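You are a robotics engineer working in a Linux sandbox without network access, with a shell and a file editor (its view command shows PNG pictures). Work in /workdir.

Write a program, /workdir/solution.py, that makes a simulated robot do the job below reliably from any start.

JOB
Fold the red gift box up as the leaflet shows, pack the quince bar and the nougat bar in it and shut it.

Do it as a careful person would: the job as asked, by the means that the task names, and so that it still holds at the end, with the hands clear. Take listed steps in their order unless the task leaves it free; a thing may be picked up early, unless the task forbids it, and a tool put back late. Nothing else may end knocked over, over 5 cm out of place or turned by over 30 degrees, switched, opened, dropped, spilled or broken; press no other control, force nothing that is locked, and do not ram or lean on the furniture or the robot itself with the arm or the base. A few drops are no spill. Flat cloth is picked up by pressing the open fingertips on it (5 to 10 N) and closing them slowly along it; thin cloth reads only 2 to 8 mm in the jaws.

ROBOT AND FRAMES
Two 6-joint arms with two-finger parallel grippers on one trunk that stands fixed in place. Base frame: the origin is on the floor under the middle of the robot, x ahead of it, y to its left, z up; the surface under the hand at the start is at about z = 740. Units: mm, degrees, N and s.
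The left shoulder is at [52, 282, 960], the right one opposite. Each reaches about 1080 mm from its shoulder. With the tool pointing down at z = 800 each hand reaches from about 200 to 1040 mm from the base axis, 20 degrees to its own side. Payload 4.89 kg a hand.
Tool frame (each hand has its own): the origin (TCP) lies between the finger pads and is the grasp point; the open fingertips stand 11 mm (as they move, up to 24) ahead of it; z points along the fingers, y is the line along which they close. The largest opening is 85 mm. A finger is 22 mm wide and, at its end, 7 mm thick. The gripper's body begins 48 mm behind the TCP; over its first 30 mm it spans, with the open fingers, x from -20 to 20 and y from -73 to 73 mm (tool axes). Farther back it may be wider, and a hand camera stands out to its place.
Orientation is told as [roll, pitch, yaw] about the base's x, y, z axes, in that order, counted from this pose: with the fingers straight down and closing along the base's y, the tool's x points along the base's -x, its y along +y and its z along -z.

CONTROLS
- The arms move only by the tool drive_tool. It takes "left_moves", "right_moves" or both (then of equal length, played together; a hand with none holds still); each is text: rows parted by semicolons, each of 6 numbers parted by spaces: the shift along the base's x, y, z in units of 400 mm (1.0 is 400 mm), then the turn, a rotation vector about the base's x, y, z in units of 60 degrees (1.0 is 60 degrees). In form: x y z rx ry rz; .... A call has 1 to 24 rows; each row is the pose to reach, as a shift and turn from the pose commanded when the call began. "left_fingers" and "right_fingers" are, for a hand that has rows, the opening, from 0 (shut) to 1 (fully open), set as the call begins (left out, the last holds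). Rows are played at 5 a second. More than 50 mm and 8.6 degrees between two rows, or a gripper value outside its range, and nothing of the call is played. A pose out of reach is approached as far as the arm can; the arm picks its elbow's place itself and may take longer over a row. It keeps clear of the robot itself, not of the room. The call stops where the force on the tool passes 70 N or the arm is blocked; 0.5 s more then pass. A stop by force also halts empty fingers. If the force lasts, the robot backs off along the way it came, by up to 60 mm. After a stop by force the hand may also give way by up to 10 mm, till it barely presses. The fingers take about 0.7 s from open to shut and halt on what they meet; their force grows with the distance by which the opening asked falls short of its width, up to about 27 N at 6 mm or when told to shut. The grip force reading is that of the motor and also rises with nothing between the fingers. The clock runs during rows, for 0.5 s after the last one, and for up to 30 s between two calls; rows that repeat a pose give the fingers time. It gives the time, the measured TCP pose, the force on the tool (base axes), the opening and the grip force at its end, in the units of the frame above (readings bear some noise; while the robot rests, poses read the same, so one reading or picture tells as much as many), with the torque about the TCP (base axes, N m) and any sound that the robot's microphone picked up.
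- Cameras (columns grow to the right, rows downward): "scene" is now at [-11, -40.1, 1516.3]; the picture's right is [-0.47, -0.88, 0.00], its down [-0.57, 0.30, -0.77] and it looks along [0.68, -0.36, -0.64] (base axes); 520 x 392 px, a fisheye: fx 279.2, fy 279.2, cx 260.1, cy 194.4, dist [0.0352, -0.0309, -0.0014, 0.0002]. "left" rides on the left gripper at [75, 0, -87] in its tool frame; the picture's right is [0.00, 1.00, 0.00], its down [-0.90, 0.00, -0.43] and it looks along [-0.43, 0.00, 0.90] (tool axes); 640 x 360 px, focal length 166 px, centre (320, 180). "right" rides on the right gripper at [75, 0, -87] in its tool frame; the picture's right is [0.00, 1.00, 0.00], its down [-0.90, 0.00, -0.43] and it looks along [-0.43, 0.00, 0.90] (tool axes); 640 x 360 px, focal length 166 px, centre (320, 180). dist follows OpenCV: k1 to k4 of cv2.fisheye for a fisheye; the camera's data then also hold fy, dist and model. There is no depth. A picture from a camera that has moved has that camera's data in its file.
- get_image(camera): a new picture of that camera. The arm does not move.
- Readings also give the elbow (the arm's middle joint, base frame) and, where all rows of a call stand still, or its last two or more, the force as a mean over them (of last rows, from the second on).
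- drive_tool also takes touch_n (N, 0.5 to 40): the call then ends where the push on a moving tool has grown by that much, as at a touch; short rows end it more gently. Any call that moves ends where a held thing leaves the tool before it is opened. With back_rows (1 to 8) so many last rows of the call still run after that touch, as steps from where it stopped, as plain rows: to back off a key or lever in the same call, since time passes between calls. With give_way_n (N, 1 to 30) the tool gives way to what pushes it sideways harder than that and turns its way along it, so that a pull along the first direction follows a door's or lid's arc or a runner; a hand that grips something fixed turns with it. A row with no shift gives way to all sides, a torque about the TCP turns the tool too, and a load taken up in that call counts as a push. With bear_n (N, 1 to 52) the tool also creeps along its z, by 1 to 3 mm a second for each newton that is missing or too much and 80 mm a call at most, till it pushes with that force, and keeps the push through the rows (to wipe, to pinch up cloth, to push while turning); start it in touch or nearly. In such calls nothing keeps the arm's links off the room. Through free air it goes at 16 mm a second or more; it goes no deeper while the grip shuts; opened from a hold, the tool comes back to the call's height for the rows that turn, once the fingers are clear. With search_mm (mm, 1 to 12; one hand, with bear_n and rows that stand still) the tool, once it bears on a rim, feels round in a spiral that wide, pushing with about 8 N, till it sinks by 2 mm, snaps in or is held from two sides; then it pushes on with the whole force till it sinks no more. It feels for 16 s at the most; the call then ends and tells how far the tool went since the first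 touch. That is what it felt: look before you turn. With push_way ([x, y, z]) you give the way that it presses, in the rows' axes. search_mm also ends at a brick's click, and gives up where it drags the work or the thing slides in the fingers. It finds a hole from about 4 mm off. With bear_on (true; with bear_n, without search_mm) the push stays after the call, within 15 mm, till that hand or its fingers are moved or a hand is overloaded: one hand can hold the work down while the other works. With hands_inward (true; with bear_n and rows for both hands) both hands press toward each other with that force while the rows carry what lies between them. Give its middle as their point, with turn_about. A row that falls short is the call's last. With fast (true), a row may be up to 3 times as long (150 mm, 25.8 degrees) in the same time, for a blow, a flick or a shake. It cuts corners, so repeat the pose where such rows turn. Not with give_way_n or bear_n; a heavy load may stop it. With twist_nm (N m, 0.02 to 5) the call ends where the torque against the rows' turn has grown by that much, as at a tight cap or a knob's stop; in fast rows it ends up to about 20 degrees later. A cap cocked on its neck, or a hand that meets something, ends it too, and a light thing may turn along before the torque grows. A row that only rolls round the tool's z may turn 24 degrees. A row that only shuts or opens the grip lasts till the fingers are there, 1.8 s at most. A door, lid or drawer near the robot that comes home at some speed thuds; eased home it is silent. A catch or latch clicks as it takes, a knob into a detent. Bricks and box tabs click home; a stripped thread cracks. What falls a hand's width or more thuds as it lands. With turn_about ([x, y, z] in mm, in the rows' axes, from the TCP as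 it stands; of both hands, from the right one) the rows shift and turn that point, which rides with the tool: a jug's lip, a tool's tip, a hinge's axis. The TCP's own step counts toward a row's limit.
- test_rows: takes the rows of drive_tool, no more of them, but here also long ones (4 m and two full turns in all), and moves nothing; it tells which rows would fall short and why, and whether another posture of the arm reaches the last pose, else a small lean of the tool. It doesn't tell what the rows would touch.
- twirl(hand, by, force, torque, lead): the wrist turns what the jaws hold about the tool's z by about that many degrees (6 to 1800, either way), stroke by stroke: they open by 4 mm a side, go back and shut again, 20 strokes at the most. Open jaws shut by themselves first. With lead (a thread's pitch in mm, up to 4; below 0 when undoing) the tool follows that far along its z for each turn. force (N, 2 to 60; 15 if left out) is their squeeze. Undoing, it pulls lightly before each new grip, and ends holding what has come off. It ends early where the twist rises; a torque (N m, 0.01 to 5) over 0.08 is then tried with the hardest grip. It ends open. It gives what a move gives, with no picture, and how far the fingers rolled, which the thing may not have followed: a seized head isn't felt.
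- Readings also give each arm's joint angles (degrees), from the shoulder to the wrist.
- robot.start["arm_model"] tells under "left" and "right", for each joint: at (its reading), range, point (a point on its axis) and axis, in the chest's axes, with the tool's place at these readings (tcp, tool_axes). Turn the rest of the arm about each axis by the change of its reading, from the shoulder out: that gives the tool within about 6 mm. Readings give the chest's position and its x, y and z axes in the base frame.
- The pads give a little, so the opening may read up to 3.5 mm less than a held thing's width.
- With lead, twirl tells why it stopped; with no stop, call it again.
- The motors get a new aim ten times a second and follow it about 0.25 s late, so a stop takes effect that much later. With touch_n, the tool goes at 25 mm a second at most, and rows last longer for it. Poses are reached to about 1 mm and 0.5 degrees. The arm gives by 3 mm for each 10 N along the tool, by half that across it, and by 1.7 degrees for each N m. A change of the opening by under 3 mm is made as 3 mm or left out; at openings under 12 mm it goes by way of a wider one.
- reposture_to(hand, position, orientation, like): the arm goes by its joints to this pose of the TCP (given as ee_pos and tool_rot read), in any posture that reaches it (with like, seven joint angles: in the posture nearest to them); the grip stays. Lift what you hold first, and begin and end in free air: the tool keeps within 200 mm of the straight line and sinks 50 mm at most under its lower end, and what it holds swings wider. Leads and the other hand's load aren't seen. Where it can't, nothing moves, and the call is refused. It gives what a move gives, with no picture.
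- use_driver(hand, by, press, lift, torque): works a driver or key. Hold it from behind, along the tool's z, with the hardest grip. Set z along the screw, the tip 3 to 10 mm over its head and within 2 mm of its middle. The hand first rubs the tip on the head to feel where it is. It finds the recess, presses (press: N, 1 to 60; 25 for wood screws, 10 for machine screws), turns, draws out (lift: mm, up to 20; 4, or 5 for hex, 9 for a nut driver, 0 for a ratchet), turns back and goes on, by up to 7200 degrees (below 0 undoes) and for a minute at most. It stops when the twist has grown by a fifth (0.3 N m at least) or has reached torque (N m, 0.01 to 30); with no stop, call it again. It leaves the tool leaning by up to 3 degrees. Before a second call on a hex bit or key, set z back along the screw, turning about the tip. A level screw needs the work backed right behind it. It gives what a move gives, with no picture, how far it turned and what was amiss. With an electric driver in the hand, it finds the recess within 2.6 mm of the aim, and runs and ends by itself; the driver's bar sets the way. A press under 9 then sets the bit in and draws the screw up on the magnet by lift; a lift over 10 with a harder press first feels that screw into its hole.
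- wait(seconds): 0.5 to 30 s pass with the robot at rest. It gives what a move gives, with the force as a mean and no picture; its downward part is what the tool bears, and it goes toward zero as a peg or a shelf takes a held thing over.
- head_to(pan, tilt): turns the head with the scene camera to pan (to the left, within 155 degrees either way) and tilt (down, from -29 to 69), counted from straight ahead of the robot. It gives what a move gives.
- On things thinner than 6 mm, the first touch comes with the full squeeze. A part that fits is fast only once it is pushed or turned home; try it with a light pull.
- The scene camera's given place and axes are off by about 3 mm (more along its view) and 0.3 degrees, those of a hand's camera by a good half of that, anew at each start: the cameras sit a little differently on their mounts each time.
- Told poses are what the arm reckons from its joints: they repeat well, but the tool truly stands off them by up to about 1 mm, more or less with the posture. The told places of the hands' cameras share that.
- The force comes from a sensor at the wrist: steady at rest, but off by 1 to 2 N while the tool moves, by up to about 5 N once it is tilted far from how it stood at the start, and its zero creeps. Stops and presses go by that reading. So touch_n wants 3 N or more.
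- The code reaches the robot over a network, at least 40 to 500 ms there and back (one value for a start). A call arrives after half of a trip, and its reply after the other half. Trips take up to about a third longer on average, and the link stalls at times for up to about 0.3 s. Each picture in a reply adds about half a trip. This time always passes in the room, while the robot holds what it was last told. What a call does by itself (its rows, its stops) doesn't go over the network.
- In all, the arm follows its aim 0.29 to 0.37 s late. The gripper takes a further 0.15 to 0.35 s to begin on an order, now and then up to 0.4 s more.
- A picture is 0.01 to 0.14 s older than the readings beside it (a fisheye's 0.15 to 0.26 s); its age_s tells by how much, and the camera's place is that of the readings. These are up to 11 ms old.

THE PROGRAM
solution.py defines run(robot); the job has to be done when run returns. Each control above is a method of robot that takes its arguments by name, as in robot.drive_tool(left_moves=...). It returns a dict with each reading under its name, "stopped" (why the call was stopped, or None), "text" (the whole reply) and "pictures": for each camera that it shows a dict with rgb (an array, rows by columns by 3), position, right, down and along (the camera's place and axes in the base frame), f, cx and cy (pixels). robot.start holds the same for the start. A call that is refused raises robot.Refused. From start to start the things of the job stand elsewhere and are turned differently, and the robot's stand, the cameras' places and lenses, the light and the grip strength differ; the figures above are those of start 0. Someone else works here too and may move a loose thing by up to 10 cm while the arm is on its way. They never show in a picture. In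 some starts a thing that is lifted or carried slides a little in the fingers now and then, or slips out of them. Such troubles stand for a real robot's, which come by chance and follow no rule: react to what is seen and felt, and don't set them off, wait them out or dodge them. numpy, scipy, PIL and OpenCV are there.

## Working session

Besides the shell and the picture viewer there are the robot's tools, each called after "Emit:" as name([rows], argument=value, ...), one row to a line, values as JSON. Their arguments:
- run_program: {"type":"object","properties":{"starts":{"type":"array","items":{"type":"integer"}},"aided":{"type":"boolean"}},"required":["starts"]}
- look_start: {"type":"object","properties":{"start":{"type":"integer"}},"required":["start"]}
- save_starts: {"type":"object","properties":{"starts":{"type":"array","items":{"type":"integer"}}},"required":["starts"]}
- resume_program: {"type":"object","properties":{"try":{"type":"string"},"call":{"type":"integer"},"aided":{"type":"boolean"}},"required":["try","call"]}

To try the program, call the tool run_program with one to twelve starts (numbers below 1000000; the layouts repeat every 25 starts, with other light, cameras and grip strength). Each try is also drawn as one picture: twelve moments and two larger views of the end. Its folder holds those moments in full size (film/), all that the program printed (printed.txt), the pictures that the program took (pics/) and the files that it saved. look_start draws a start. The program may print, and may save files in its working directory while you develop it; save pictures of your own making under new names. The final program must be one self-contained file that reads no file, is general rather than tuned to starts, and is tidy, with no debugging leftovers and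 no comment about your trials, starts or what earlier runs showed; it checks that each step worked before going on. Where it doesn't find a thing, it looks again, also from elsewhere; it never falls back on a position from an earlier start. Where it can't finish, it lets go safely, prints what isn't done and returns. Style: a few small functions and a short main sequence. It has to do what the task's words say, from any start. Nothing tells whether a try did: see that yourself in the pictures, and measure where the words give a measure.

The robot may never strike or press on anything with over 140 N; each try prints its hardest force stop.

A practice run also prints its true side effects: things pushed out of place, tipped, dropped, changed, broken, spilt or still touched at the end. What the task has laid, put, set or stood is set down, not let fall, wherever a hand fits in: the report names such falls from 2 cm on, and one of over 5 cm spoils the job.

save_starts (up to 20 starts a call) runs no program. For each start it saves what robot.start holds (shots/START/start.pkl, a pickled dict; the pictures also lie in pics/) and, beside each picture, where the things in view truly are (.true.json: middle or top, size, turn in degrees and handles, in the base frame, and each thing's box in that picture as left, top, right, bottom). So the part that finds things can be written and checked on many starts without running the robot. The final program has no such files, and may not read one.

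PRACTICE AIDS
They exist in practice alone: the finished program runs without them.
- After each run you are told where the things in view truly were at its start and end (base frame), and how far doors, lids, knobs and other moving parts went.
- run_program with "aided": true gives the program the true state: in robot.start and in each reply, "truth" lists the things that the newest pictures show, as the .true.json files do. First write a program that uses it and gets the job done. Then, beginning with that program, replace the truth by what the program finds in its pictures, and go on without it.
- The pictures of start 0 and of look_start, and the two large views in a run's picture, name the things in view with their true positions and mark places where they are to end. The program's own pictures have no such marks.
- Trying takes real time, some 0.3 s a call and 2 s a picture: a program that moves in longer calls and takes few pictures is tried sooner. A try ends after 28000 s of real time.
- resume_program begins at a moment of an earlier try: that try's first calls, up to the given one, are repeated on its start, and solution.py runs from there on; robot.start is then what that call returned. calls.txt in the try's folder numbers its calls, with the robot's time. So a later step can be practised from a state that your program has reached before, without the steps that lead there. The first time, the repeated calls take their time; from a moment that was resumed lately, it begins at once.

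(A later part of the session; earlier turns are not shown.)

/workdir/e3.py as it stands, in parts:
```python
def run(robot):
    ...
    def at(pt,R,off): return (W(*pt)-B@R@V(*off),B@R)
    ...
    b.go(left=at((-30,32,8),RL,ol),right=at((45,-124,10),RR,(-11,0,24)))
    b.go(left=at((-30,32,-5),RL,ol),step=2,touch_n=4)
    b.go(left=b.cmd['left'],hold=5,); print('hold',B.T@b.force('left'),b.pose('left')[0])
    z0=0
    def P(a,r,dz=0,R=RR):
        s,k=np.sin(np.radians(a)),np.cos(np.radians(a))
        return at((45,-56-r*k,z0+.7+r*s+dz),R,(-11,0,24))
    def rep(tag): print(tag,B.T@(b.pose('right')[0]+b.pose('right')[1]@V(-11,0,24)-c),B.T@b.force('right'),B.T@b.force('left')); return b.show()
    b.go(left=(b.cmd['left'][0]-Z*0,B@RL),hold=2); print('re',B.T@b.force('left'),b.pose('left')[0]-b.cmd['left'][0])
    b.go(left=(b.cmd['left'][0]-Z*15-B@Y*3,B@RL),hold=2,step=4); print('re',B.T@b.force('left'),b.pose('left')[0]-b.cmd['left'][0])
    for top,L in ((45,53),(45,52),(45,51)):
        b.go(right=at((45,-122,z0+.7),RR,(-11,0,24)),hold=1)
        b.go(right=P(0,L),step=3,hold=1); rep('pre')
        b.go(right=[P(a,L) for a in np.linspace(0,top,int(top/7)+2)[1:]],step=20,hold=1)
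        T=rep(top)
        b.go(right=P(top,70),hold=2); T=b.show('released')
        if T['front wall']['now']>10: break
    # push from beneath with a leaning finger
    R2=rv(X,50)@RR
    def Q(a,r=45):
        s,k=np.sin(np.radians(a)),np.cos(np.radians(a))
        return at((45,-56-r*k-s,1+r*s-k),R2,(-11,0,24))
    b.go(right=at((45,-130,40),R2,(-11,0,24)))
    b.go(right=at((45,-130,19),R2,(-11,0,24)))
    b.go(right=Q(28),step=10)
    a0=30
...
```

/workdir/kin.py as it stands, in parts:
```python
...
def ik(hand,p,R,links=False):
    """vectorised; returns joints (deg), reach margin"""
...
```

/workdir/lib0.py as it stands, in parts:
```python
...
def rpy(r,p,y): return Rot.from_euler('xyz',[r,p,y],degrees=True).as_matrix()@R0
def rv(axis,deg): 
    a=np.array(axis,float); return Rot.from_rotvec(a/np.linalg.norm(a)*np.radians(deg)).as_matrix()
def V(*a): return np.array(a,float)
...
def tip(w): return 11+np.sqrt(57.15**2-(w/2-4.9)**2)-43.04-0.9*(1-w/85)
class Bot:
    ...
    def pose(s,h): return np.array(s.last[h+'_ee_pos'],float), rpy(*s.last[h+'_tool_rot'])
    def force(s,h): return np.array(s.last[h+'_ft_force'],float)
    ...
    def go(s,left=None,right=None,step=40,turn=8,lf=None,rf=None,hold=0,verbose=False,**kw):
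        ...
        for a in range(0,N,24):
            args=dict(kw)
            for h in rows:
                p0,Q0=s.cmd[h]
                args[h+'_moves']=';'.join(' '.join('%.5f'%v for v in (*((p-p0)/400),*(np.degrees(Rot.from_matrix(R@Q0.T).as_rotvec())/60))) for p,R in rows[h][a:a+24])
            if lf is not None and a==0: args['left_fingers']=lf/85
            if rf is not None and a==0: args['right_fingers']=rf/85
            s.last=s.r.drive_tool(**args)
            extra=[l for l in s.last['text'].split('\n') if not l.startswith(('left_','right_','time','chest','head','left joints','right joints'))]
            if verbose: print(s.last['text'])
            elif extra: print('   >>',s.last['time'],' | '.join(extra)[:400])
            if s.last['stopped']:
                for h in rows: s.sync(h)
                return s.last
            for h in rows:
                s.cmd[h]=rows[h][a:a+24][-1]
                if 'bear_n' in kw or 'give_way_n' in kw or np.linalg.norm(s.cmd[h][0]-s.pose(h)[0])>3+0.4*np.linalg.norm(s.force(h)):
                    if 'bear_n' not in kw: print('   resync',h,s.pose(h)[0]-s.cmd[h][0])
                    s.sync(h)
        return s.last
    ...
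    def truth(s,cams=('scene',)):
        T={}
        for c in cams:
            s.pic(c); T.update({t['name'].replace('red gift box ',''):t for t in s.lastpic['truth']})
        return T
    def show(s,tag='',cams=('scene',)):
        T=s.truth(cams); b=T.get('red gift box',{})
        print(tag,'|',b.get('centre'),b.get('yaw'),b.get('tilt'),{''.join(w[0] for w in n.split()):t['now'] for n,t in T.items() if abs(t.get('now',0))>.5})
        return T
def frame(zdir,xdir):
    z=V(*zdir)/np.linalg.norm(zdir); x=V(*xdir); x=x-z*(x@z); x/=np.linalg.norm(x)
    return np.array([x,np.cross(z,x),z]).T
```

Emit:
run_program(starts=[2], aided=true)

```text
start 2: the program ran to its end; ended at 97 s after 53 calls; force stops 0; side effects: gift box is still touched; picture: runs/013_start2/film.png
truly, at the start (base frame, mm): red gift box middle [707.0, 56.0, 741.0], turned -102.0 degrees; quince bar middle [464.0, -151.0, 757.0], turned 179.0 degrees; red gift box inside top [711.0, 55.0, 742.0], turned -102.0 degrees; nougat bar middle [458.0, -235.0, 756.0], turned 172.0 degrees; red gift box left front ear middle [649.0, 184.0, 741.0], turned to -0.0 degrees (shut 90.0, open 0.0); red gift box left wall top middle [740.0, 206.0, 741.0], turned to 0.0 degrees (shut 90.0, open 0.0); red gift box left inner wall middle [747.0, 237.0, 741.0], turned to 0.0 degrees (shut 90.0, open 0.0); red gift box left outer wall middle [734.0, 174.0, 741.0], turned to -0.0 degrees (shut 90.0, open 0.0); red gift box front wall middle [624.0, 74.0, 741.0], turned to 0.0 degrees (shut 90.0, open 0.0); sweets board middle [461.0, -193.0, 744.0], turned 176.0 degrees; red gift box left back ear middle [814.0, 148.0, 741.0], turned to 0.0 degrees (shut 90.0, open 0.0); red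 gift box right front ear middle [601.0, -36.0, 741.0], turned to -0.0 degrees (shut 90.0, open 0.0); red gift box right inner wall middle [668.0, -125.0, 741.0], turned to 0.0 degrees (shut 90.0, open 0.0); red gift box back wall middle [792.0, 37.0, 741.0], turned to -0.0 degrees (shut 90.0, open 0.0); red gift box right wall top middle [674.0, -94.0, 741.0], turned to 0.0 degrees (shut 90.0, open 0.0); red gift box right outer wall middle [681.0, -62.0, 741.0], turned to -0.0 degrees (shut 90.0, open 0.0)
truly, at the end (base frame, mm): red gift box middle [711.0, 55.0, 741.0], turned -101.0 degrees; quince bar middle [464.0, -151.0, 757.0], turned 179.0 degrees; red gift box inside top [715.0, 54.0, 742.0], turned -101.0 degrees; nougat bar middle [458.0, -235.0, 756.0], turned 172.0 degrees; red gift box back wall middle [795.0, 39.0, 741.0], turned to 0.0 degrees (shut 90.0, open 0.0); red gift box front wall middle [627.0, 70.0, 742.0], turned to 2.7 degrees (shut 90.0, open 0.0); red gift box right front ear middle [607.0, -41.0, 742.0], turned to 0.0 degrees (shut 90.0, open 0.0); red gift box left outer wall middle [733.0, 173.0, 741.0], turned to 0.0 degrees (shut 90.0, open 0.0); red gift box left back ear middle [815.0, 150.0, 741.0], turned to 0.1 degrees (shut 90.0, open 0.0); red gift box right outer wall middle [688.0, -64.0, 741.0], turned to 0.0 degrees (shut 90.0, open 0.0); red gift box left wall top middle [739.0, 205.0, 741.0], turned to 0.0 degrees (shut 90.0, open 0.0); red gift box right wall top middle [682.0, -96.0, 741.0], turned to -0.0 degrees (shut 90.0, open 0.0); red gift box left front ear middle [649.0, 181.0, 742.0], turned to 0.0 degrees (shut 90.0, open 0.0); red gift box lid middle [879.0, 23.0, 741.0], turned to -0.0 degrees (shut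 90.0, open 0.0); red gift box right back ear middle [773.0, -72.0, 741.0], turned to 0.0 degrees (shut 90.0, open 0.0); red gift box left inner wall middle [745.0, 236.0, 741.0], turned to -0.0 degrees (shut 90.0, open 0.0)
truly, parts that move: red gift box left front ear turns from 90 (shut) to 0 (open) degrees: -0 at the start, -0 to -0 on the way, 0 at the end; red gift box left wall top turns from 90 (shut) to 0 (open) degrees: 0 at the start, 0 to 0 on the way, 0 at the end; red gift box left inner wall turns from 90 (shut) to 0 (open) degrees: 0 at the start, 0 to 0 on the way, -0 at the end; red gift box left outer wall turns from 90 (shut) to 0 (open) degrees: -0 at the start, -0 to -0 on the way, 0 at the end; red gift box front wall turns from 90 (shut) to 0 (open) degrees: 0 at the start, 0 to 2.9 on the way, 2.7 at the end; red gift box left back ear turns from 90 (shut) to 0 (open) degrees: 0 at the start, 0 to 0.1 on the way, 0.1 at the end; red gift box right front ear turns from 90 (shut) to 0 (open) degrees: -0 at the start, -0 to -0 on the way, 0 at the end; red gift box right inner wall turns from 90 (shut) to 0 (open) degrees: 0 at the start, 0 to 0 on the way, -0 at the end
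   >> 7.1 stopped in row 6 (left hand): the force on the tool changed by as much as was asked; the commanded pose now lies on the row's line, as far along as the tool got
hold [-0.4 -0.6  0. ] [744.9  78.7 767.7]
re [-0.5 -0.6 -0.9] [-0.1  0.   0.1]
   resync left [ 2.1 -0.1 14. ]
re [ 0.5  0.3 26.7] [0. 0. 0.]
pre [  46.2 -113.1    0.1] [ 0.8 -8.3  1.6] [-1.2 -0.3 26.8]
 | [709.0, 56.0, 741.0] -102.0 0 {}
45 [ 46.1 -94.3  38.3] [ 0.6 -0.5 -0.2] [-1.4 -0.3 27.3]
 | [709.0, 55.0, 741.0] -102.0 0 {}
released | [709.0, 55.0, 741.0] -102.0 0 {}
pre [  46.1 -112.8    0.2] [ 0.4 -9.4  1.8] [-1.7  0.2 26.4]
 | [709.0, 55.0, 741.0] -102.0 0 {}
45 [ 46.2 -93.4  37.8] [ 0.5 -0.3 -0.2] [-1.1 -0.  26.8]
 | [709.0, 55.0, 741.0] -101.0 0 {'fw': 1.3}
released | [709.0, 55.0, 741.0] -101.0 0 {'fw': 1.3}
pre [  46.6 -112.1    0.1] [  2.2 -11.7   2. ] [-1.3  0.7 26.4]
 | [709.0, 55.0, 741.0] -101.0 0 {'fw': 0.9}
45 [ 45.7 -92.2  37.6] [ 0.5 -0.1 -0.5] [-1.8  0.4 26.8]
 | [711.0, 55.0, 741.0] -101.0 0 {'fw': 2.9}
released | [711.0, 55.0, 741.0] -101.0 0 {'fw': 2.9}
70 [ 45.5 -73.8  48.4] [1.7 0.3 0.4] [-1.6  0.4 26.9]
 | [711.0, 55.0, 741.0] -101.0 0 {'fw': 2.7}
released | [711.0, 55.0, 741.0] -101.0 0 {'fw': 2.7}
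90 [ 45.7 -57.1  51.8] [ 1.5 -0.2  0.4] [-1.4 -0.1 26.6]
 | [711.0, 55.0, 741.0] -101.0 0 {'fw': 2.7}
released | [711.0, 55.0, 741.0] -101.0 0 {'fw': 2.7}
110 [ 45.8 -39.8  48.8] [ 1.1 -0.1  0.7] [-1.6  0.2 26.9]
 | [711.0, 55.0, 741.0] -101.0 0 {'fw': 2.7}
released | [711.0, 55.0, 741.0] -101.0 0 {'fw': 2.7}
130 [ 45.6 -24.7  40. ] [ 1.1 -0.2  0.6] [-1.7  0.2 27.1]
 | [711.0, 55.0, 741.0] -101.0 0 {'fw': 2.7}
released | [711.0, 55.0, 741.0] -101.0 0 {'fw': 2.7}
150 [ 45.9 -13.2  27.5] [ 1.4 -0.   0.5] [-1.3 -0.2 27. ]
 | [711.0, 55.0, 741.0] -101.0 0 {'fw': 2.7}
released | [711.0, 55.0, 741.0] -101.0 0 {'fw': 2.7}
later | [711.0, 55.0, 741.0] -101.0 0 {'fw': 2.7}
```

```bash
cd /workdir; python3 - <<'E'
s=open('lib0.py').read()
s=s.replace("""if 'bear_n' in kw or 'give_way_n' in kw or np.linalg.norm(s.cmd[h][0]-s.pose(h)[0])>3+0.4*np.linalg.norm(s.force(h)):""","""if 'bear_n' in kw or 'give_way_n' in kw or h+' hand out of reach' in s.last['text']:""")
s=s.replace("""if not l.startswith((""","""if 'as much as was asked' not in l and not l.startswith((""")
open('lib0.py','w').write(s)
s=open('e3.py').read()
a=s.index("    b.go(left=(b.cmd['left'][0]-Z*0"); e=s.index("    # push from")
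s=s[:a]+'''    b.go(left=(b.cmd['left'][0]-Z*12,B@RL),hold=2,step=4)
    for N in (3,3,4,4,2,2,5):
        b.go(right=at((45,-122,z0+.7),RR,(-11,0,24)),hold=1)
        b.go(right=P(0,60),step=3,hold=1); rep('pre')
        way=list(B@Y)
        b.go(right=[P(0,60)]*5+[P(a,60) for a in np.linspace(0,30,19)[1:]],step=20,bear_n=N,push_way=way,verbose=N==0)
        T=rep('N%d'%N)
        p,R=b.pose('right'); b.go(right=(p-B@V(0,15,0),R),hold=2); T=b.show('released')
        if T['front wall']['now']>6: break
    else: return
    b.go(right=at((45,-122,z0+3),RR,(-11,0,24)),hold=1)
    b.go(right=[P(0,60)]+[P(a,57,-4) for a in np.linspace(6,50,15)],step=20); rep(50)
    b.go(right=P(50,75),hold=2); b.show('released')
'''+s[e:]
open('e3.py','w').write(s)
E
cat lib0.py e3.py > solution.py
```

```text
(no output)
```

Emit:
run_program(starts=[2], aided=true)

```text
start 2: the program ran to its end; ended at 84 s after 55 calls; force stops 0; side effects: gift box is still touched; picture: runs/014_start2/film.png
truly, at the start (base frame, mm): red gift box middle [707.0, 56.0, 741.0], turned -102.0 degrees; quince bar middle [464.0, -151.0, 757.0], turned 179.0 degrees; red gift box inside top [711.0, 55.0, 742.0], turned -102.0 degrees; nougat bar middle [458.0, -235.0, 756.0], turned 172.0 degrees; red gift box left front ear middle [649.0, 184.0, 741.0], turned to -0.0 degrees (shut 90.0, open 0.0); red gift box left wall top middle [740.0, 206.0, 741.0], turned to 0.0 degrees (shut 90.0, open 0.0); red gift box left inner wall middle [747.0, 237.0, 741.0], turned to 0.0 degrees (shut 90.0, open 0.0); red gift box left outer wall middle [734.0, 174.0, 741.0], turned to -0.0 degrees (shut 90.0, open 0.0); red gift box front wall middle [624.0, 74.0, 741.0], turned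 to 0.0 degrees (shut 90.0, open 0.0); sweets board middle [461.0, -193.0, 744.0], turned 176.0 degrees; red gift box left back ear middle [814.0, 148.0, 741.0], turned to 0.0 degrees (shut 90.0, open 0.0); red gift box right front ear middle [601.0, -36.0, 741.0], turned to -0.0 degrees (shut 90.0, open 0.0); red gift box right inner wall middle [668.0, -125.0, 741.0], turned to 0.0 degrees (shut 90.0, open 0.0); red gift box back wall middle [792.0, 37.0, 741.0], turned to -0.0 degrees (shut 90.0, open 0.0); red gift box right wall top middle [674.0, -94.0, 741.0], turned to 0.0 degrees (shut 90.0, open 0.0); red gift box right outer wall middle [681.0, -62.0, 741.0], turned to -0.0 degrees (shut 90.0, open 0.0)
truly, at the end (base frame, mm): red gift box middle [709.0, 55.0, 741.0], turned -102.0 degrees; quince bar middle [464.0, -151.0, 757.0], turned 179.0 degrees; red gift box inside top [713.0, 55.0, 742.0], turned -102.0 degrees; nougat bar middle [458.0, -235.0, 756.0], turned 172.0 degrees; red gift box back wall middle [793.0, 38.0, 741.0], turned to 0.0 degrees (shut 90.0, open 0.0); red gift box front wall middle [625.0, 73.0, 741.0], turned to 0.9 degrees (shut 90.0, open 0.0); red gift box right front ear middle [603.0, -38.0, 741.0], turned to -0.0 degrees (shut 90.0, open 0.0); red gift box left outer wall middle [734.0, 174.0, 741.0], turned to 0.0 degrees (shut 90.0, open 0.0); red gift box left back ear middle [815.0, 149.0, 741.0], turned to 0.0 degrees (shut 90.0, open 0.0); red gift box left wall top middle [741.0, 205.0, 741.0], turned to -0.0 degrees (shut 90.0, open 0.0); red gift box left front ear middle [650.0, 184.0, 741.0], turned to -0.0 degrees (shut 90.0, open 0.0); red gift box lid middle [876.0, 20.0, 741.0], turned to -0.0 degrees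 (shut 90.0, open 0.0); red gift box right outer wall middle [684.0, -63.0, 741.0], turned to 0.0 degrees (shut 90.0, open 0.0); red gift box right back ear middle [768.0, -73.0, 741.0], turned to 0.0 degrees (shut 90.0, open 0.0); red gift box left inner wall middle [747.0, 237.0, 741.0], turned to -0.0 degrees (shut 90.0, open 0.0); red gift box left lid wing middle [899.0, 123.0, 741.0], turned to 0.0 degrees (shut 90.0, open 0.0)
truly, parts that move: red gift box left front ear turns from 90 (shut) to 0 (open) degrees: -0 at the start, -0 to -0 on the way, -0 at the end; red gift box left wall top turns from 90 (shut) to 0 (open) degrees: 0 at the start, 0 to 0 on the way, -0 at the end; red gift box left inner wall turns from 90 (shut) to 0 (open) degrees: 0 at the start, 0 to 0 on the way, -0 at the end; red gift box left outer wall turns from 90 (shut) to 0 (open) degrees: -0 at the start, -0 to -0 on the way, 0 at the end; red gift box front wall turns from 90 (shut) to 0 (open) degrees: 0 at the start, 0 to 1.1 on the way, 0.9 at the end; red gift box left back ear turns from 90 (shut) to 0 (open) degrees: 0 at the start, 0 to 0 on the way, 0 at the end; red gift box right front ear turns from 90 (shut) to 0 (open) degrees: -0 at the start, -0 to -0 on the way, -0 at the end; red gift box right inner wall turns from 90 (shut) to 0 (open) degrees: 0 at the start, 0 to 0 on the way, 0 at the end
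hold [-0.4 -0.6  0. ] [744.9  78.7 767.7]
pre [  46.1 -116.8    1.3] [ 0.6 -0.2 -0.1] [-0.8 -4.4 22.4]
 | [708.0, 56.0, 741.0] -102.0 0 {}
N3 [ 45.9 -92.8  31.3] [ 0.2 -0.3 -0.2] [-0.8 -4.9 22.6]
 | [708.0, 56.0, 741.0] -102.0 0 {}
released | [708.0, 56.0, 741.0] -102.0 0 {}
pre [  45.3 -115.8    0.5] [ 0.5 -0.3  0.1] [-0.4 -4.5 22.7]
 | [708.0, 56.0, 741.0] -102.0 0 {}
N3 [ 45.1 -94.5  30.6] [ 0.1 -0.3 -0.1] [-0.4 -4.1 23.1]
 | [708.0, 56.0, 741.0] -102.0 0 {'fw': 1.1}
released | [708.0, 56.0, 741.0] -102.0 0 {'fw': 1.1}
pre [  45.1 -115.6    0.8] [ 0.5 -0.6 -0.1] [-0.3 -3.8 22.5]
 | [708.0, 56.0, 741.0] -102.0 0 {'fw': 1.1}
N4 [ 44.3 -90.9  30.8] [ 0.5 -0.1 -0.1] [-0.7 -3.3 22.6]
 | [708.0, 56.0, 741.0] -102.0 0 {'fw': 0.8}
released | [708.0, 56.0, 741.0] -102.0 0 {'fw': 0.8}
pre [  45.6 -115.8    0.2] [ 0.1 -0.2  0.4] [-0.5 -3.4 22.5]
 | [708.0, 56.0, 741.0] -102.0 0 {'fw': 0.8}
N4 [ 45.4 -90.9  30.1] [ 0.4 -0.5 -0.3] [-0.2 -3.3 22.4]
 | [708.0, 56.0, 741.0] -102.0 0 {'fw': 0.7}
released | [708.0, 56.0, 741.0] -102.0 0 {'fw': 0.7}
pre [  45.2 -116.3    0.8] [-0.  -0.3  0.1] [-0.6 -3.1 22.6]
 | [708.0, 56.0, 741.0] -102.0 0 {'fw': 0.7}
N2 [ 45.4 -96.2  31.1] [ 0.2  0.2 -0.3] [-0.9 -3.1 22.5]
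 | [708.0, 56.0, 741.0] -102.0 0 {'fw': 1.1}
released | [708.0, 56.0, 741.0] -102.0 0 {'fw': 1.1}
pre [  44.8 -116.2    0.8] [-0.1 -0.3 -0.2] [-0.6 -3.3 22.5]
 | [708.0, 56.0, 741.0] -102.0 0 {'fw': 1.0}
N2 [ 44.9 -99.1  31. ] [ 0.2 -0.4  0.1] [-0.6 -3.3 22.5]
 | [708.0, 56.0, 741.0] -102.0 0 {'fw': 0.7}
released | [708.0, 56.0, 741.0] -102.0 0 {'fw': 0.7}
pre [  45.  -115.9   -0. ] [ 0.2 -0.5  0.1] [-0.7 -3.1 22.2]
 | [708.0, 56.0, 741.0] -102.0 0 {'fw': 0.7}
N5 [ 44.5 -86.   30. ] [-0.  -0.3 -0.1] [-1.4 -2.6 22.2]
 | [709.0, 55.0, 741.0] -102.0 0 {'fw': 0.9}
released | [709.0, 55.0, 741.0] -102.0 0 {'fw': 0.9}
```

```bash
cd /workdir
cat > e4.py <<'E'
def run(robot):
    b=Bot(robot)
    T=b.truth(); t=T['red gift box']; c=V(*t['centre'][:2],740); yaw=t['yaw']; B=rv(Z,yaw)
    def at(pt,R,off): return (c+B@V(*pt)-B@R@V(*off),B@R)
    RH=frame(-Z,Y)
    RH=frame(-Z,-Y)
    oh=(0,0,tip(70))
    b.go(right=at((0,30,60),RH,oh),left=(V(450,350,950),rpy(0,0,0)),rf=70,lf=0)
    b.go(right=at((0,30,8),RH,oh))
    b.go(right=at((0,30,-5),RH,oh),step=2,touch_n=4)
    z=b.pose('right')[0][2]-740-tip(70)-4
    b.go(right=at((0,30,z),RH,oh),hold=1); print(b.force('right'))
    c0,y0=c,yaw; path=[]
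    for s in np.linspace(0,1,13)[1:]:
        c=c0+(V(631,132,740)-c0)*s; yaw=y0+(-134.6-y0)*s; B=rv(Z,yaw); path.append(at((0,30,z),RH,oh))
    b.go(right=path,hold=1); print(b.force('right')); T=b.show('slid')
    b.go(right=at((0,30,20),RH,oh))
    t=T['red gift box']; c=V(*t['centre'][:2],740); yaw=t['yaw']; B=rv(Z,yaw)
    RH=rv(X,-20)@rv(Y,20)@frame(-Z,X); oh=(0,0,24)
    b.go(right=at((0,35,20),RH,oh),rf=0)
    b.go(right=at((0,35,-5),RH,oh),step=2,touch_n=4)
    b.go(right=(b.cmd['right'][0]-Z*8,B@RH),hold=1); print(b.force('right'))
    R2=rv(X,50)@frame(-Z,-Y)
    def Q(a,r=50):
        s,k=np.sin(np.radians(a)),np.cos(np.radians(a))
        return at((-30,-56-r*k-s,1+r*s-k),R2,(-11,0,24))
    def rep(tag): print(tag,B.T@(b.pose('left')[0]+b.pose('left')[1]@V(-11,0,24)-c),B.T@b.force('left'),B.T@b.force('right')); return b.show()
    b.go(left=at((-30,-135,40),R2,(-11,0,24)))
    b.go(left=at((-30,-135,-12),R2,(-11,0,24)),hold=1); rep('below')
    b.go(left=Q(-12),step=10)
    a0=-10
    for top in (30,50,70,90,110,130,150):
        b.go(left=[Q(a,50) for a in np.arange(a0,top+1,10)],hold=2); rep(top)
        b.go(left=[Q(a,50) for a in np.arange(top,top-41,-10)],hold=2); a0=top-40; rep('released')
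    b.last=robot.wait(seconds=20);b.show('later')
E
cat lib0.py e4.py > solution.py
```

```text
(no output)
```

Emit:
run_program(starts=[2], aided=true)

```text
start 2: the program ran to its end; ended at 85 s after 45 calls; force stops 0; side effects: gift box is still touched; gift box front is still touched; picture: runs/015_start2/film.png
truly, at the start (base frame, mm): red gift box middle [707.0, 56.0, 741.0], turned -102.0 degrees; quince bar middle [464.0, -151.0, 757.0], turned 179.0 degrees; red gift box inside top [711.0, 55.0, 742.0], turned -102.0 degrees; nougat bar middle [458.0, -235.0, 756.0], turned 172.0 degrees; red gift box left front ear middle [649.0, 184.0, 741.0], turned to -0.0 degrees (shut 90.0, open 0.0); red gift box left wall top middle [740.0, 206.0, 741.0], turned to 0.0 degrees (shut 90.0, open 0.0); red gift box left inner wall middle [747.0, 237.0, 741.0], turned to 0.0 degrees (shut 90.0, open 0.0); red gift box left outer wall middle [734.0, 174.0, 741.0], turned to -0.0 degrees (shut 90.0, open 0.0); red gift box front wall middle [624.0, 74.0, 741.0], turned to 0.0 degrees (shut 90.0, open 0.0); sweets board middle [461.0, -193.0, 744.0], turned 176.0 degrees; red gift box left back ear middle [814.0, 148.0, 741.0], turned to 0.0 degrees (shut 90.0, open 0.0); red gift box right front ear middle [601.0, -36.0, 741.0], turned to -0.0 degrees (shut 90.0, open 0.0); red gift box right inner wall middle [668.0, -125.0, 741.0], turned to 0.0 degrees (shut 90.0, open 0.0); red gift box back wall middle [792.0, 37.0, 741.0], turned to -0.0 degrees (shut 90.0, open 0.0); red gift box right wall top middle [674.0, -94.0, 741.0], turned to 0.0 degrees (shut 90.0, open 0.0); red gift box right outer wall middle [681.0, -62.0, 741.0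], turned to -0.0 degrees (shut 90.0, open 0.0)
truly, at the end (base frame, mm): red gift box middle [642.0, 112.0, 741.0], turned -122.0 degrees; quince bar middle [464.0, -151.0, 757.0], turned 179.0 degrees; red gift box inside top [645.0, 110.0, 742.0], turned -122.0 degrees; nougat bar middle [458.0, -235.0, 756.0], turned 172.0 degrees; red gift box front wall middle [602.0, 137.0, 769.0], turned to 107.4 degrees (shut 90.0, open 0.0); red gift box back wall middle [715.0, 67.0, 741.0], turned to 0.0 degrees (shut 90.0, open 0.0); red gift box left front ear middle [656.0, 235.0, 770.0], turned to -11.1 degrees (shut 90.0, open 0.0); red gift box right back ear middle [655.0, -28.0, 741.0], turned to 0.1 degrees (shut 90.0, open 0.0); red gift box right outer wall middle [579.0, 9.0, 741.0], turned to 0.4 degrees (shut 90.0, open 0.0); red gift box left outer wall middle [705.0, 215.0, 741.0], turned to 0.1 degrees (shut 90.0, open 0.0); red gift box left back ear middle [773.0, 164.0, 741.0], turned to 0.0 degrees (shut 90.0, open 0.0); red gift box lid middle [788.0, 23.0, 741.0], turned to -0.0 degrees (shut 90.0, open 0.0); red gift box right front ear middle [539.0, 43.0, 770.0], turned to -11.1 degrees (shut 90.0, open 0.0); red gift box left wall top middle [722.0, 243.0, 741.0], turned to 0.0 degrees (shut 90.0, open 0.0); red gift box right wall top middle [562.0, -19.0, 741.0], turned to -0.0 degrees (shut 90.0, open 0.0); red gift box right lid wing middle [734.0, -68.0, 741.0], turned to 0.0 degrees (shut 90.0, open 0.0)
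truly, parts that move: red gift box left front ear turns from 90 (shut) to 0 (open) degrees: -0 at the start, -27.4 to -0 on the way, -11.1 at the end; red gift box left wall top turns from 90 (shut) to 0 (open) degrees: 0 at the start, 0 to 0 on the way, 0 at the end; red gift box left inner wall turns from 90 (shut) to 0 (open) degrees: 0 at the start, 0 to 0 on the way, 0 at the end; red gift box left outer wall turns from 90 (shut) to 0 (open) degrees: -0 at the start, -0 to 0.1 on the way, 0.1 at the end; red gift box front wall turns from 90 (shut) to 0 (open) degrees: 0 at the start, 0 to 150.3 on the way, 107.4 at the end; red gift box left back ear turns from 90 (shut) to 0 (open) degrees: 0 at the start, 0 to 0 on the way, 0 at the end; red gift box right front ear turns from 90 (shut) to 0 (open) degrees: -0 at the start, -27.4 to -0 on the way, -11.1 at the end; red gift box right inner wall turns from 90 (shut) to 0 (open) degrees: 0 at the start, 0 to 0 on the way, 0 at the end
[-2.3  0.9  7.8]
[ 2.6 -2.2  7.3]
slid | [640.0, 113.0, 741.0] -121.0 0 {}
[-3.6 -1.7 15.9]
below [ -29.5 -135.1  -11.6] [ 0.2 -1.4  0.4] [ 3.1 -2.5 15.8]
 | [639.0, 113.0, 741.0] -121.0 0 {}
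30 [-30.  -99.8  25. ] [-0.7 -2.7 -1.7] [ 3.4 -1.7 17.1]
 | [640.0, 113.0, 743.0] -121.0 2 {'bw': 2.0, 'fw': 26.6}
released [ -29.4 -105.    -8.6] [ 0.4 -1.8  0.9] [ 2.5 -1.6 15.8]
 | [640.0, 113.0, 741.0] -121.0 0 {'fw': 10.4}
50 [-29.7 -89.   39.2] [ 0.  -2.3 -1.1] [ 2.8 -0.9 16.3]
 | [640.0, 113.0, 742.0] -121.0 1 {'bw': 1.4, 'fw': 46.7}
released [ -29.5 -105.     8.8] [ 0.7 -0.8  0.5] [ 2.6 -0.8 15.6]
 | [640.0, 113.0, 741.0] -121.0 0 {'fw': 21.6}
70 [-29.5 -73.8  47.9] [ 1.1 -2.8 -1.5] [ 2.  -0.4 15.7]
 | [640.0, 113.0, 741.0] -121.0 0 {'fw': 69.6}
released [-29.7 -99.9  25.6] [-0.1 -0.2  0.7] [ 2.  -0.4 15.6]
 | [640.0, 113.0, 741.0] -121.0 0 {'fw': 34.1}
90 [-29.9 -57.4  51.5] [ 1.3 -2.7 -0.3] [ 1.7 -0.1 15.5]
 | [640.0, 113.0, 741.0] -121.0 0 {'fw': 88.9}
released [-29.5 -88.8  38.9] [ 0.2 -1.4  0.8] [ 1.6 -0.4 15.7]
 | [640.0, 113.0, 741.0] -121.0 0 {'fw': 49.9}
110 [-29.5 -39.6  48.6] [-0.1 -2.9 -0.7] [ 1.4  0.  15.6]
 | [640.0, 113.0, 741.0] -121.0 0 {'fw': 109.3}
released [-29.4 -73.9  48.2] [ 0.2 -0.8  0.4] [ 1.7  0.1 15.9]
 | [640.0, 113.0, 741.0] -121.0 0 {'fw': 69.9}
130 [-29.6 -24.4  40.3] [-0.4 -3.2  0.9] [ 1.5 -0.4 15.7]
 | [640.0, 113.0, 741.0] -121.0 0 {'fw': 128.9}
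released [-30.2 -56.3  51.6] [-0.1 -1.7  0.7] [ 1.7  0.2 15.7]
 | [640.0, 113.0, 741.0] -121.0 0 {'fw': 90.0}
150 [-29.6 -15.4  32.3] [-0.9 -9.2 13.5] [ 1.5  2.1 14.8]
 | [642.0, 112.0, 741.0] -122.0 0 {'fw': 150.3, 'lfe': -27.4, 'rfe': -27.4}
released [-29.4 -39.7  49. ] [ 0.7 -2.   0.6] [ 2.2  1.4 15.2]
 | [642.0, 112.0, 741.0] -122.0 0 {'fw': 107.3, 'lfe': -11.1, 'rfe': -11.1}
later | [642.0, 112.0, 741.0] -122.0 0 {'fw': 107.4, 'lfe': -11.1, 'rfe': -11.1}
```

```bash
cd /workdir; python3 - <<'E'
s=open('e4.py').read()
a=s.index("    for top in (30")
s=s[:a]+'''    for top,w in ((90,0),(90,0),(90,20),(110,0),(120,0),(130,0),(140,0)):
        b.go(left=[Q(a,50) for a in np.arange(a0,top+1,10)],hold=1)
        if w: b.last=robot.wait(seconds=w)
        b.show(top)
        b.go(left=[Q(a,50) for a in np.arange(top,top-61,-10)],hold=1); a0=top-60; b.show('released')
    b.last=robot.wait(seconds=30);b.show('later')
'''
s=s.replace("-tip(70)-4","-tip(70)-10").replace("hold=1); rep('below')","hold=1)")
open('e4.py','w').write(s)
E
cat lib0.py e4.py > solution.py
```

```text
(no output)
```

Emit:
run_program(starts=[2], aided=true)

```text
start 2: the program ran to its end; ended at 112 s after 45 calls; force stops 6, the hardest at 87 N; side effects: gift box is still touched; picture: runs/016_start2/film.png
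truly, at the start (base frame, mm): red gift box middle [707.0, 56.0, 741.0], turned -102.0 degrees; quince bar middle [464.0, -151.0, 757.0], turned 179.0 degrees; red gift box inside top [711.0, 55.0, 742.0], turned -102.0 degrees; nougat bar middle [458.0, -235.0, 756.0], turned 172.0 degrees; red gift box left front ear middle [649.0, 184.0, 741.0], turned to -0.0 degrees (shut 90.0, open 0.0); red gift box left wall top middle [740.0, 206.0, 741.0], turned to 0.0 degrees (shut 90.0, open 0.0); red gift box left inner wall middle [747.0, 237.0, 741.0], turned to 0.0 degrees (shut 90.0, open 0.0); red gift box left outer wall middle [734.0, 174.0, 741.0], turned to -0.0 degrees (shut 90.0, open 0.0); red gift box front wall middle [624.0, 74.0, 741.0], turned to 0.0 degrees (shut 90.0, open 0.0); sweets board middle [461.0, -193.0, 744.0], turned 176.0 degrees; red gift box left back ear middle [814.0, 148.0, 741.0], turned to 0.0 degrees (shut 90.0, open 0.0); red gift box right front ear middle [601.0, -36.0, 741.0], turned to -0.0 degrees (shut 90.0, open 0.0); red gift box right inner wall middle [668.0, -125.0, 741.0], turned to 0.0 degrees (shut 90.0, open 0.0); red gift box back wall middle [792.0, 37.0, 741.0], turned to -0.0 degrees (shut 90.0, open 0.0); red gift box right wall top middle [674.0, -94.0, 741.0], turned to 0.0 degrees (shut 90.0, open 0.0); red gift box right outer wall middle [681.0, -62.0, 741.0], turned to -0.0 degrees (shut 90.0, open 0.0)
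truly, at the end (base frame, mm): red gift box middle [688.0, 75.0, 741.0], turned -110.0 degrees; quince bar middle [464.0, -151.0, 757.0], turned 179.0 degrees; red gift box inside top [692.0, 74.0, 742.0], turned -110.0 degrees; nougat bar middle [458.0, -235.0, 756.0], turned 172.0 degrees; red gift box back wall middle [769.0, 46.0, 741.0], turned to -0.0 degrees (shut 90.0, open 0.0); red gift box front wall middle [608.0, 104.0, 741.0], turned to 0.1 degrees (shut 90.0, open 0.0); red gift box left front ear middle [647.0, 210.0, 741.0], turned to 0.0 degrees (shut 90.0, open 0.0); red gift box right back ear middle [729.0, -60.0, 741.0], turned to 0.0 degrees (shut 90.0, open 0.0); red gift box right outer wall middle [647.0, -39.0, 741.0], turned to 0.0 degrees (shut 90.0, open 0.0); red gift box left back ear middle [806.0, 153.0, 741.0], turned to 0.1 degrees (shut 90.0, open 0.0); red gift box lid middle [849.0, 17.0, 741.0], turned to 0.0 degrees (shut 90.0, open 0.0); red gift box left outer wall middle [729.0, 189.0, 741.0], turned to -0.0 degrees (shut 90.0, open 0.0); red gift box right front ear middle [570.0, -2.0, 741.0], turned to 0.0 degrees (shut 90.0, open 0.0); red gift box right wall top middle [636.0, -69.0, 741.0], turned to -0.0 degrees (shut 90.0, open 0.0); red gift box left wall top middle [740.0, 219.0, 741.0], turned to 0.0 degrees (shut 90.0, open 0.0); red gift box right lid wing middle [815.0, -82.0, 741.0], turned to 0.0 degrees (shut 90.0, open 0.0)
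truly, parts that move: red gift box left front ear turns from 90 (shut) to 0 (open) degrees: -0 at the start, -0 to -0 on the way, 0 at the end; red gift box left wall top turns from 90 (shut) to 0 (open) degrees: 0 at the start, 0 to 0 on the way, 0 at the end; red gift box left inner wall turns from 90 (shut) to 0 (open) degrees: 0 at the start, 0 to 0 on the way, -0 at the end; red gift box left outer wall turns from 90 (shut) to 0 (open) degrees: -0 at the start, -0 to -0 on the way, -0 at the end; red gift box front wall turns from 90 (shut) to 0 (open) degrees: 0 at the start, 0 to 0.1 on the way, 0.1 at the end; red gift box left back ear turns from 90 (shut) to 0 (open) degrees: 0 at the start, 0 to 0.1 on the way, 0.1 at the end; red gift box right front ear turns from 90 (shut) to 0 (open) degrees: -0 at the start, -0 to -0 on the way, 0 at the end; red gift box right inner wall turns from 90 (shut) to 0 (open) degrees: 0 at the start, 0 to 0 on the way, -0 at the end
   >> 10.8 stopped in row 5 (right hand): the held thing left the tool; the commanded pose is now the measured one
[-0.1  0.2 -0.5]
slid | [684.0, 76.0, 741.0] -110.0 0 {}
[-3.4 -1.8 15.4]
   >> 25.8 stops so far: 1, the hardest at 79 N | stopped in row 4 (left hand): the force on the tool passed its limit at 79 N (the readings are from after the stop); the commanded pose is now the measured one
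   >> 27.0 stops so far: 2, the hardest at 80 N | stopped in row 3 (left hand): the force on the tool passed its limit at 80 N (the readings are from after the stop); the commanded pose is now the measured one
90 | [686.0, 75.0, 741.0] -110.0 0 {}
   >> 28.6 stops so far: 3, the hardest at 82 N | stopped in row 3 (left hand): the force on the tool passed its limit at 82 N (the readings are from after the stop); the commanded pose is now the measured one
released | [686.0, 75.0, 741.0] -110.0 0 {}
   >> 30.1 stops so far: 4, the hardest at 83 N | stopped in row 3 (left hand): the force on the tool passed its limit at 83 N (the readings are from after the stop); the commanded pose is now the measured one
90 | [686.0, 75.0, 741.0] -110.0 0 {}
   >> 31.6 stops so far: 5, the hardest at 86 N | stopped in row 3 (left hand): the force on the tool passed its limit at 86 N (the readings are from after the stop); the commanded pose is now the measured one
released | [687.0, 75.0, 741.0] -110.0 0 {}
   >> 33.2 stops so far: 6, the hardest at 87 N | stopped in row 3 (left hand): the force on the tool passed its limit at 87 N (the readings are from after the stop); the commanded pose is now the measured one
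90 | [687.0, 76.0, 741.0] -110.0 0 {}
   >> 57.1 stops so far: 6, the hardest at 87 N
released | [688.0, 75.0, 741.0] -110.0 0 {}
   >> 60.3 stops so far: 6, the hardest at 87 N
110 | [688.0, 75.0, 741.0] -110.0 0 {}
   >> 63.0 stops so far: 6, the hardest at 87 N
released | [688.0, 75.0, 741.0] -110.0 0 {}
   >> 66.0 stops so far: 6, the hardest at 87 N
120 | [688.0, 75.0, 741.0] -110.0 0 {}
   >> 68.7 stops so far: 6, the hardest at 87 N
released | [688.0, 75.0, 741.0] -110.0 0 {}
   >> 71.6 stops so far: 6, the hardest at 87 N
130 | [688.0, 75.0, 741.0] -110.0 0 {}
   >> 74.4 stops so far: 6, the hardest at 87 N
released | [688.0, 75.0, 741.0] -110.0 0 {}
   >> 77.4 stops so far: 6, the hardest at 87 N
140 | [688.0, 75.0, 741.0] -110.0 0 {}
   >> 80.2 stops so far: 6, the hardest at 87 N
released | [688.0, 75.0, 741.0] -110.0 0 {}
later | [688.0, 75.0, 741.0] -110.0 0 {}
```

```bash
cd /workdir; cat runs/015_start2/calls.txt | head -18 | tr '\n' '|'; cat > e5.py <<'E'
def run(robot):
    b=Bot(robot)
    c=V(640,113,740); B=rv(Z,-121)
    def at(pt,R,off): return (c+B@V(*pt)-B@R@V(*off),B@R)
    R2=rv(X,50)@frame(-Z,-Y)
    def Q(a,r=50):
        s,k=np.sin(np.radians(a)),np.cos(np.radians(a))
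        return at((-30,-56-r*k-s,1+r*s-k),R2,(-11,0,24))
    b.go(left=Q(-12),step=10)
    a0=-10
    for top,w in ((90,0),(90,0),(90,20),(110,0),(120,0),(130,0),(140,0),(150,0),(160,0)):
        b.go(left=[Q(a,50) for a in np.arange(a0,top+1,10)],hold=1)
        if w: b.last=robot.wait(seconds=w)
        b.show(top); print(B.T@b.force('left'))
        b.go(left=[Q(a,50) for a in np.arange(top,19,-10)],hold=1); a0=20; b.show('released')
    b.last=robot.wait(seconds=30);b.show('later')
E
cat lib0.py e5.py > solution.py
```

```text
1 0.1 s get_image|2 3.7 s drive_tool|3 4.9 s drive_tool|4 6.8 s drive_tool|5 8.1 s drive_tool|6 11.5 s drive_tool|7 11.7 s get_image|8 12.8 s drive_tool|9 16.2 s drive_tool|10 18.9 s drive_tool|11 20.1 s drive_tool|12 22.5 s drive_tool|13 24.0 s drive_tool|14 24.2 s get_image|15 25.9 s drive_tool|16 28.1 s drive_tool|17 28.3 s get_image|18 30.6 s drive_tool|
```

Emit:
resume_program(try="runs/015_start2", call=14, aided=true)

```text
start 2: the program ran to its end; ended at 143 s after 40 calls; force stops 0; side effects: gift box is still touched; picture: runs/017_start2/film.png
truly, at the start (base frame, mm): red gift box middle [707.0, 56.0, 741.0], turned -102.0 degrees; quince bar middle [464.0, -151.0, 757.0], turned 179.0 degrees; red gift box inside top [711.0, 55.0, 742.0], turned -102.0 degrees; nougat bar middle [458.0, -235.0, 756.0], turned 172.0 degrees; red gift box left front ear middle [649.0, 184.0, 741.0], turned to -0.0 degrees (shut 90.0, open 0.0); red gift box left wall top middle [740.0, 206.0, 741.0], turned to 0.0 degrees (shut 90.0, open 0.0); red gift box left inner wall middle [747.0, 237.0, 741.0], turned to 0.0 degrees (shut 90.0, open 0.0); red gift box left outer wall middle [734.0, 174.0, 741.0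], turned to -0.0 degrees (shut 90.0, open 0.0); red gift box front wall middle [624.0, 74.0, 741.0], turned to 0.0 degrees (shut 90.0, open 0.0); sweets board middle [461.0, -193.0, 744.0], turned 176.0 degrees; red gift box left back ear middle [814.0, 148.0, 741.0], turned to 0.0 degrees (shut 90.0, open 0.0); red gift box right front ear middle [601.0, -36.0, 741.0], turned to -0.0 degrees (shut 90.0, open 0.0); red gift box right inner wall middle [668.0, -125.0, 741.0], turned to 0.0 degrees (shut 90.0, open 0.0); red gift box back wall middle [792.0, 37.0, 741.0], turned to -0.0 degrees (shut 90.0, open 0.0); red gift box right wall top middle [674.0, -94.0, 741.0], turned to 0.0 degrees (shut 90.0, open 0.0); red gift box right outer wall middle [681.0, -62.0, 741.0], turned to -0.0 degrees (shut 90.0, open 0.0)
truly, at the end (base frame, mm): red gift box middle [644.0, 111.0, 741.0], turned -122.0 degrees; quince bar middle [464.0, -151.0, 757.0], turned 179.0 degrees; red gift box inside top [647.0, 109.0, 742.0], turned -122.0 degrees; nougat bar middle [458.0, -235.0, 756.0], turned 172.0 degrees; red gift box back wall middle [717.0, 66.0, 741.0], turned to 0.0 degrees (shut 90.0, open 0.0); red gift box front wall middle [596.0, 141.0, 771.0], turned to 89.7 degrees (shut 90.0, open 0.0); red gift box left front ear middle [641.0, 241.0, 769.0], turned to -34.8 degrees (shut 90.0, open 0.0); red gift box right back ear middle [656.0, -29.0, 741.0], turned to 0.2 degrees (shut 90.0, open 0.0); red gift box right outer wall middle [580.0, 8.0, 741.0], turned to 0.4 degrees (shut 90.0, open 0.0); red gift box left back ear middle [775.0, 163.0, 741.0], turned to 0.1 degrees (shut 90.0, open 0.0); red gift box lid middle [789.0, 21.0, 741.0], turned to -0.0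 degrees (shut 90.0, open 0.0); red gift box left outer wall middle [707.0, 214.0, 741.0], turned to 0.1 degrees (shut 90.0, open 0.0); red gift box right front ear middle [527.0, 56.0, 769.0], turned to -34.8 degrees (shut 90.0, open 0.0); red gift box right wall top middle [563.0, -19.0, 741.0], turned to 0.0 degrees (shut 90.0, open 0.0); red gift box right lid wing middle [735.0, -69.0, 741.0], turned to 0.0 degrees (shut 90.0, open 0.0); red gift box left wall top middle [724.0, 241.0, 741.0], turned to 0.0 degrees (shut 90.0, open 0.0)
truly, parts that move: red gift box left front ear turns from 90 (shut) to 0 (open) degrees: -0 at the start, -68.9 to -0 on the way, -34.8 at the end; red gift box left wall top turns from 90 (shut) to 0 (open) degrees: 0 at the start, 0 to 0 on the way, 0 at the end; red gift box left inner wall turns from 90 (shut) to 0 (open) degrees: 0 at the start, 0 to 0 on the way, 0 at the end; red gift box left outer wall turns from 90 (shut) to 0 (open) degrees: -0 at the start, -0 to 0.1 on the way, 0.1 at the end; red gift box front wall turns from 90 (shut) to 0 (open) degrees: 0 at the start, 0 to 162.6 on the way, 89.7 at the end; red gift box left back ear turns from 90 (shut) to 0 (open) degrees: 0 at the start, 0 to 0.1 on the way, 0.1 at the end; red gift box right front ear turns from 90 (shut) to 0 (open) degrees: -0 at the start, -68.9 to -0 on the way, -34.8 at the end; red gift box right inner wall turns from 90 (shut) to 0 (open) degrees: 0 at the start, 0 to 0 on the way, 0 at the end
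90 | [640.0, 113.0, 741.0] -121.0 0 {'fw': 90.2}
[ 1.  -2.6  0.7]
released | [640.0, 113.0, 741.0] -121.0 0 {'fw': 46.8}
90 | [640.0, 113.0, 741.0] -121.0 0 {'fw': 90.4}
[-0.8 -2.6  0. ]
released | [640.0, 113.0, 741.0] -121.0 0 {'fw': 49.0}
90 | [640.0, 113.0, 741.0] -121.0 0 {'fw': 90.0}
[-0.5 -1.5  0.6]
released | [640.0, 113.0, 741.0] -121.0 0 {'fw': 51.7}
110 | [640.0, 113.0, 741.0] -121.0 0 {'fw': 109.3}
[ 1.  -2.8  0.7]
released | [640.0, 113.0, 741.0] -121.0 0 {'fw': 57.8}
120 | [640.0, 113.0, 741.0] -121.0 0 {'fw': 120.1}
[-0.9 -2.9  0.4]
released | [640.0, 113.0, 741.0] -121.0 0 {'fw': 63.9}
130 | [640.0, 113.0, 741.0] -121.0 0 {'fw': 130.0}
[-0.  -2.8  1.2]
released | [640.0, 113.0, 741.0] -121.0 0 {'fw': 70.1}
140 | [641.0, 113.0, 741.0] -121.0 0 {'fw': 142.7, 'lfe': -9.0, 'rfe': -9.0}
[-0.8 -8.   5.3]
released | [641.0, 113.0, 741.0] -121.0 0 {'fw': 77.2}
150 | [642.0, 112.0, 741.0] -122.0 0 {'fw': 150.7, 'lfe': -27.7, 'rfe': -27.7}
[  0.3 -10.6  15.5]
released | [642.0, 112.0, 741.0] -122.0 0 {'fw': 83.5, 'lfe': -13.3, 'rfe': -13.3}
160 | [644.0, 111.0, 741.0] -122.0 0 {'fw': 162.6, 'lfe': -68.9, 'rfe': -68.9}
[ -0.6 -14.5  22.3]
released | [644.0, 111.0, 741.0] -122.0 0 {'fw': 89.7, 'lfe': -34.8, 'rfe': -34.8}
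later | [644.0, 111.0, 741.0] -122.0 0 {'fw': 89.7, 'lfe': -34.8, 'rfe': -34.8}
```

```bash
cd /workdir
cat > e6.py <<'E'
def run(robot):
    b=Bot(robot)
    def box():
        t=b.truth()['red gift box']; return V(*t['centre'][:2],740),t['yaw']
    def trial(name,pt,w,N,d,rot,step,xdir=-Y,h='left'):
        c,yaw=box(); B=rv(Z,yaw); R=B@frame(-Z,xdir); p=c+B@V(*pt,0)+Z*tip(w)
        g=lambda *a,**k: b.go(**{h:a[0]},**k)
        g((p+Z*12,R),lf=w,hold=2); g((p+Z*(1.8-N/2.4),R),step=5,hold=1); f0=b.force(h)
        p=b.cmd[h][0]; n=int(max(np.linalg.norm(d),abs(rot)*2)/step)
        g([(p+V(*d,0)*s,rv(Z,rot*s)@R) for s in np.linspace(0,1,n+1)[1:]],hold=1); f=b.force(h)
        g((b.cmd[h][0]+Z*20,b.cmd[h][1]))
        c2,y2=box(); moved=c2+rv(Z,y2)@V(*pt,0)-c-B@V(*pt,0)
        print(name,'N',f0[2],f,'asked',d,rot,'got',moved[:2],y2-yaw)
    b.go(right=(V(450,-400,1000),rpy(0,0,0)),left=(V(700,100,850),rpy(0,0,0)))
    trial('tr',(0,45),0,4,(0,-50),0,5)
    trial('tr',(0,45),0,10,(0,50),0,5)
    trial('tr',(0,45),0,10,(0,-50),0,20)
    trial('tr open',(0,45),70,20,(0,50),0,5)
    trial('rot base',(0,0),85,10,(0,0),-20,5)
    trial('rot base',(0,0),85,3,(0,0),20,5)
    trial('rot inner',(-185,0),85,10,(0,0),15,5,xdir=-X)
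    trial('rot outer',(-120,0),85,10,(0,0),-15,5,xdir=-X)
    trial('rot backwall',(0,86),85,10,(0,0),-15,5)
    trial('rot crease',(0,56),85,10,(0,0),15,5,xdir=-X)
    trial('drag inner',(-185,0),0,6,(40,0),0,5)
E
cat lib0.py e6.py > solution.py
```

```text
(no output)
```

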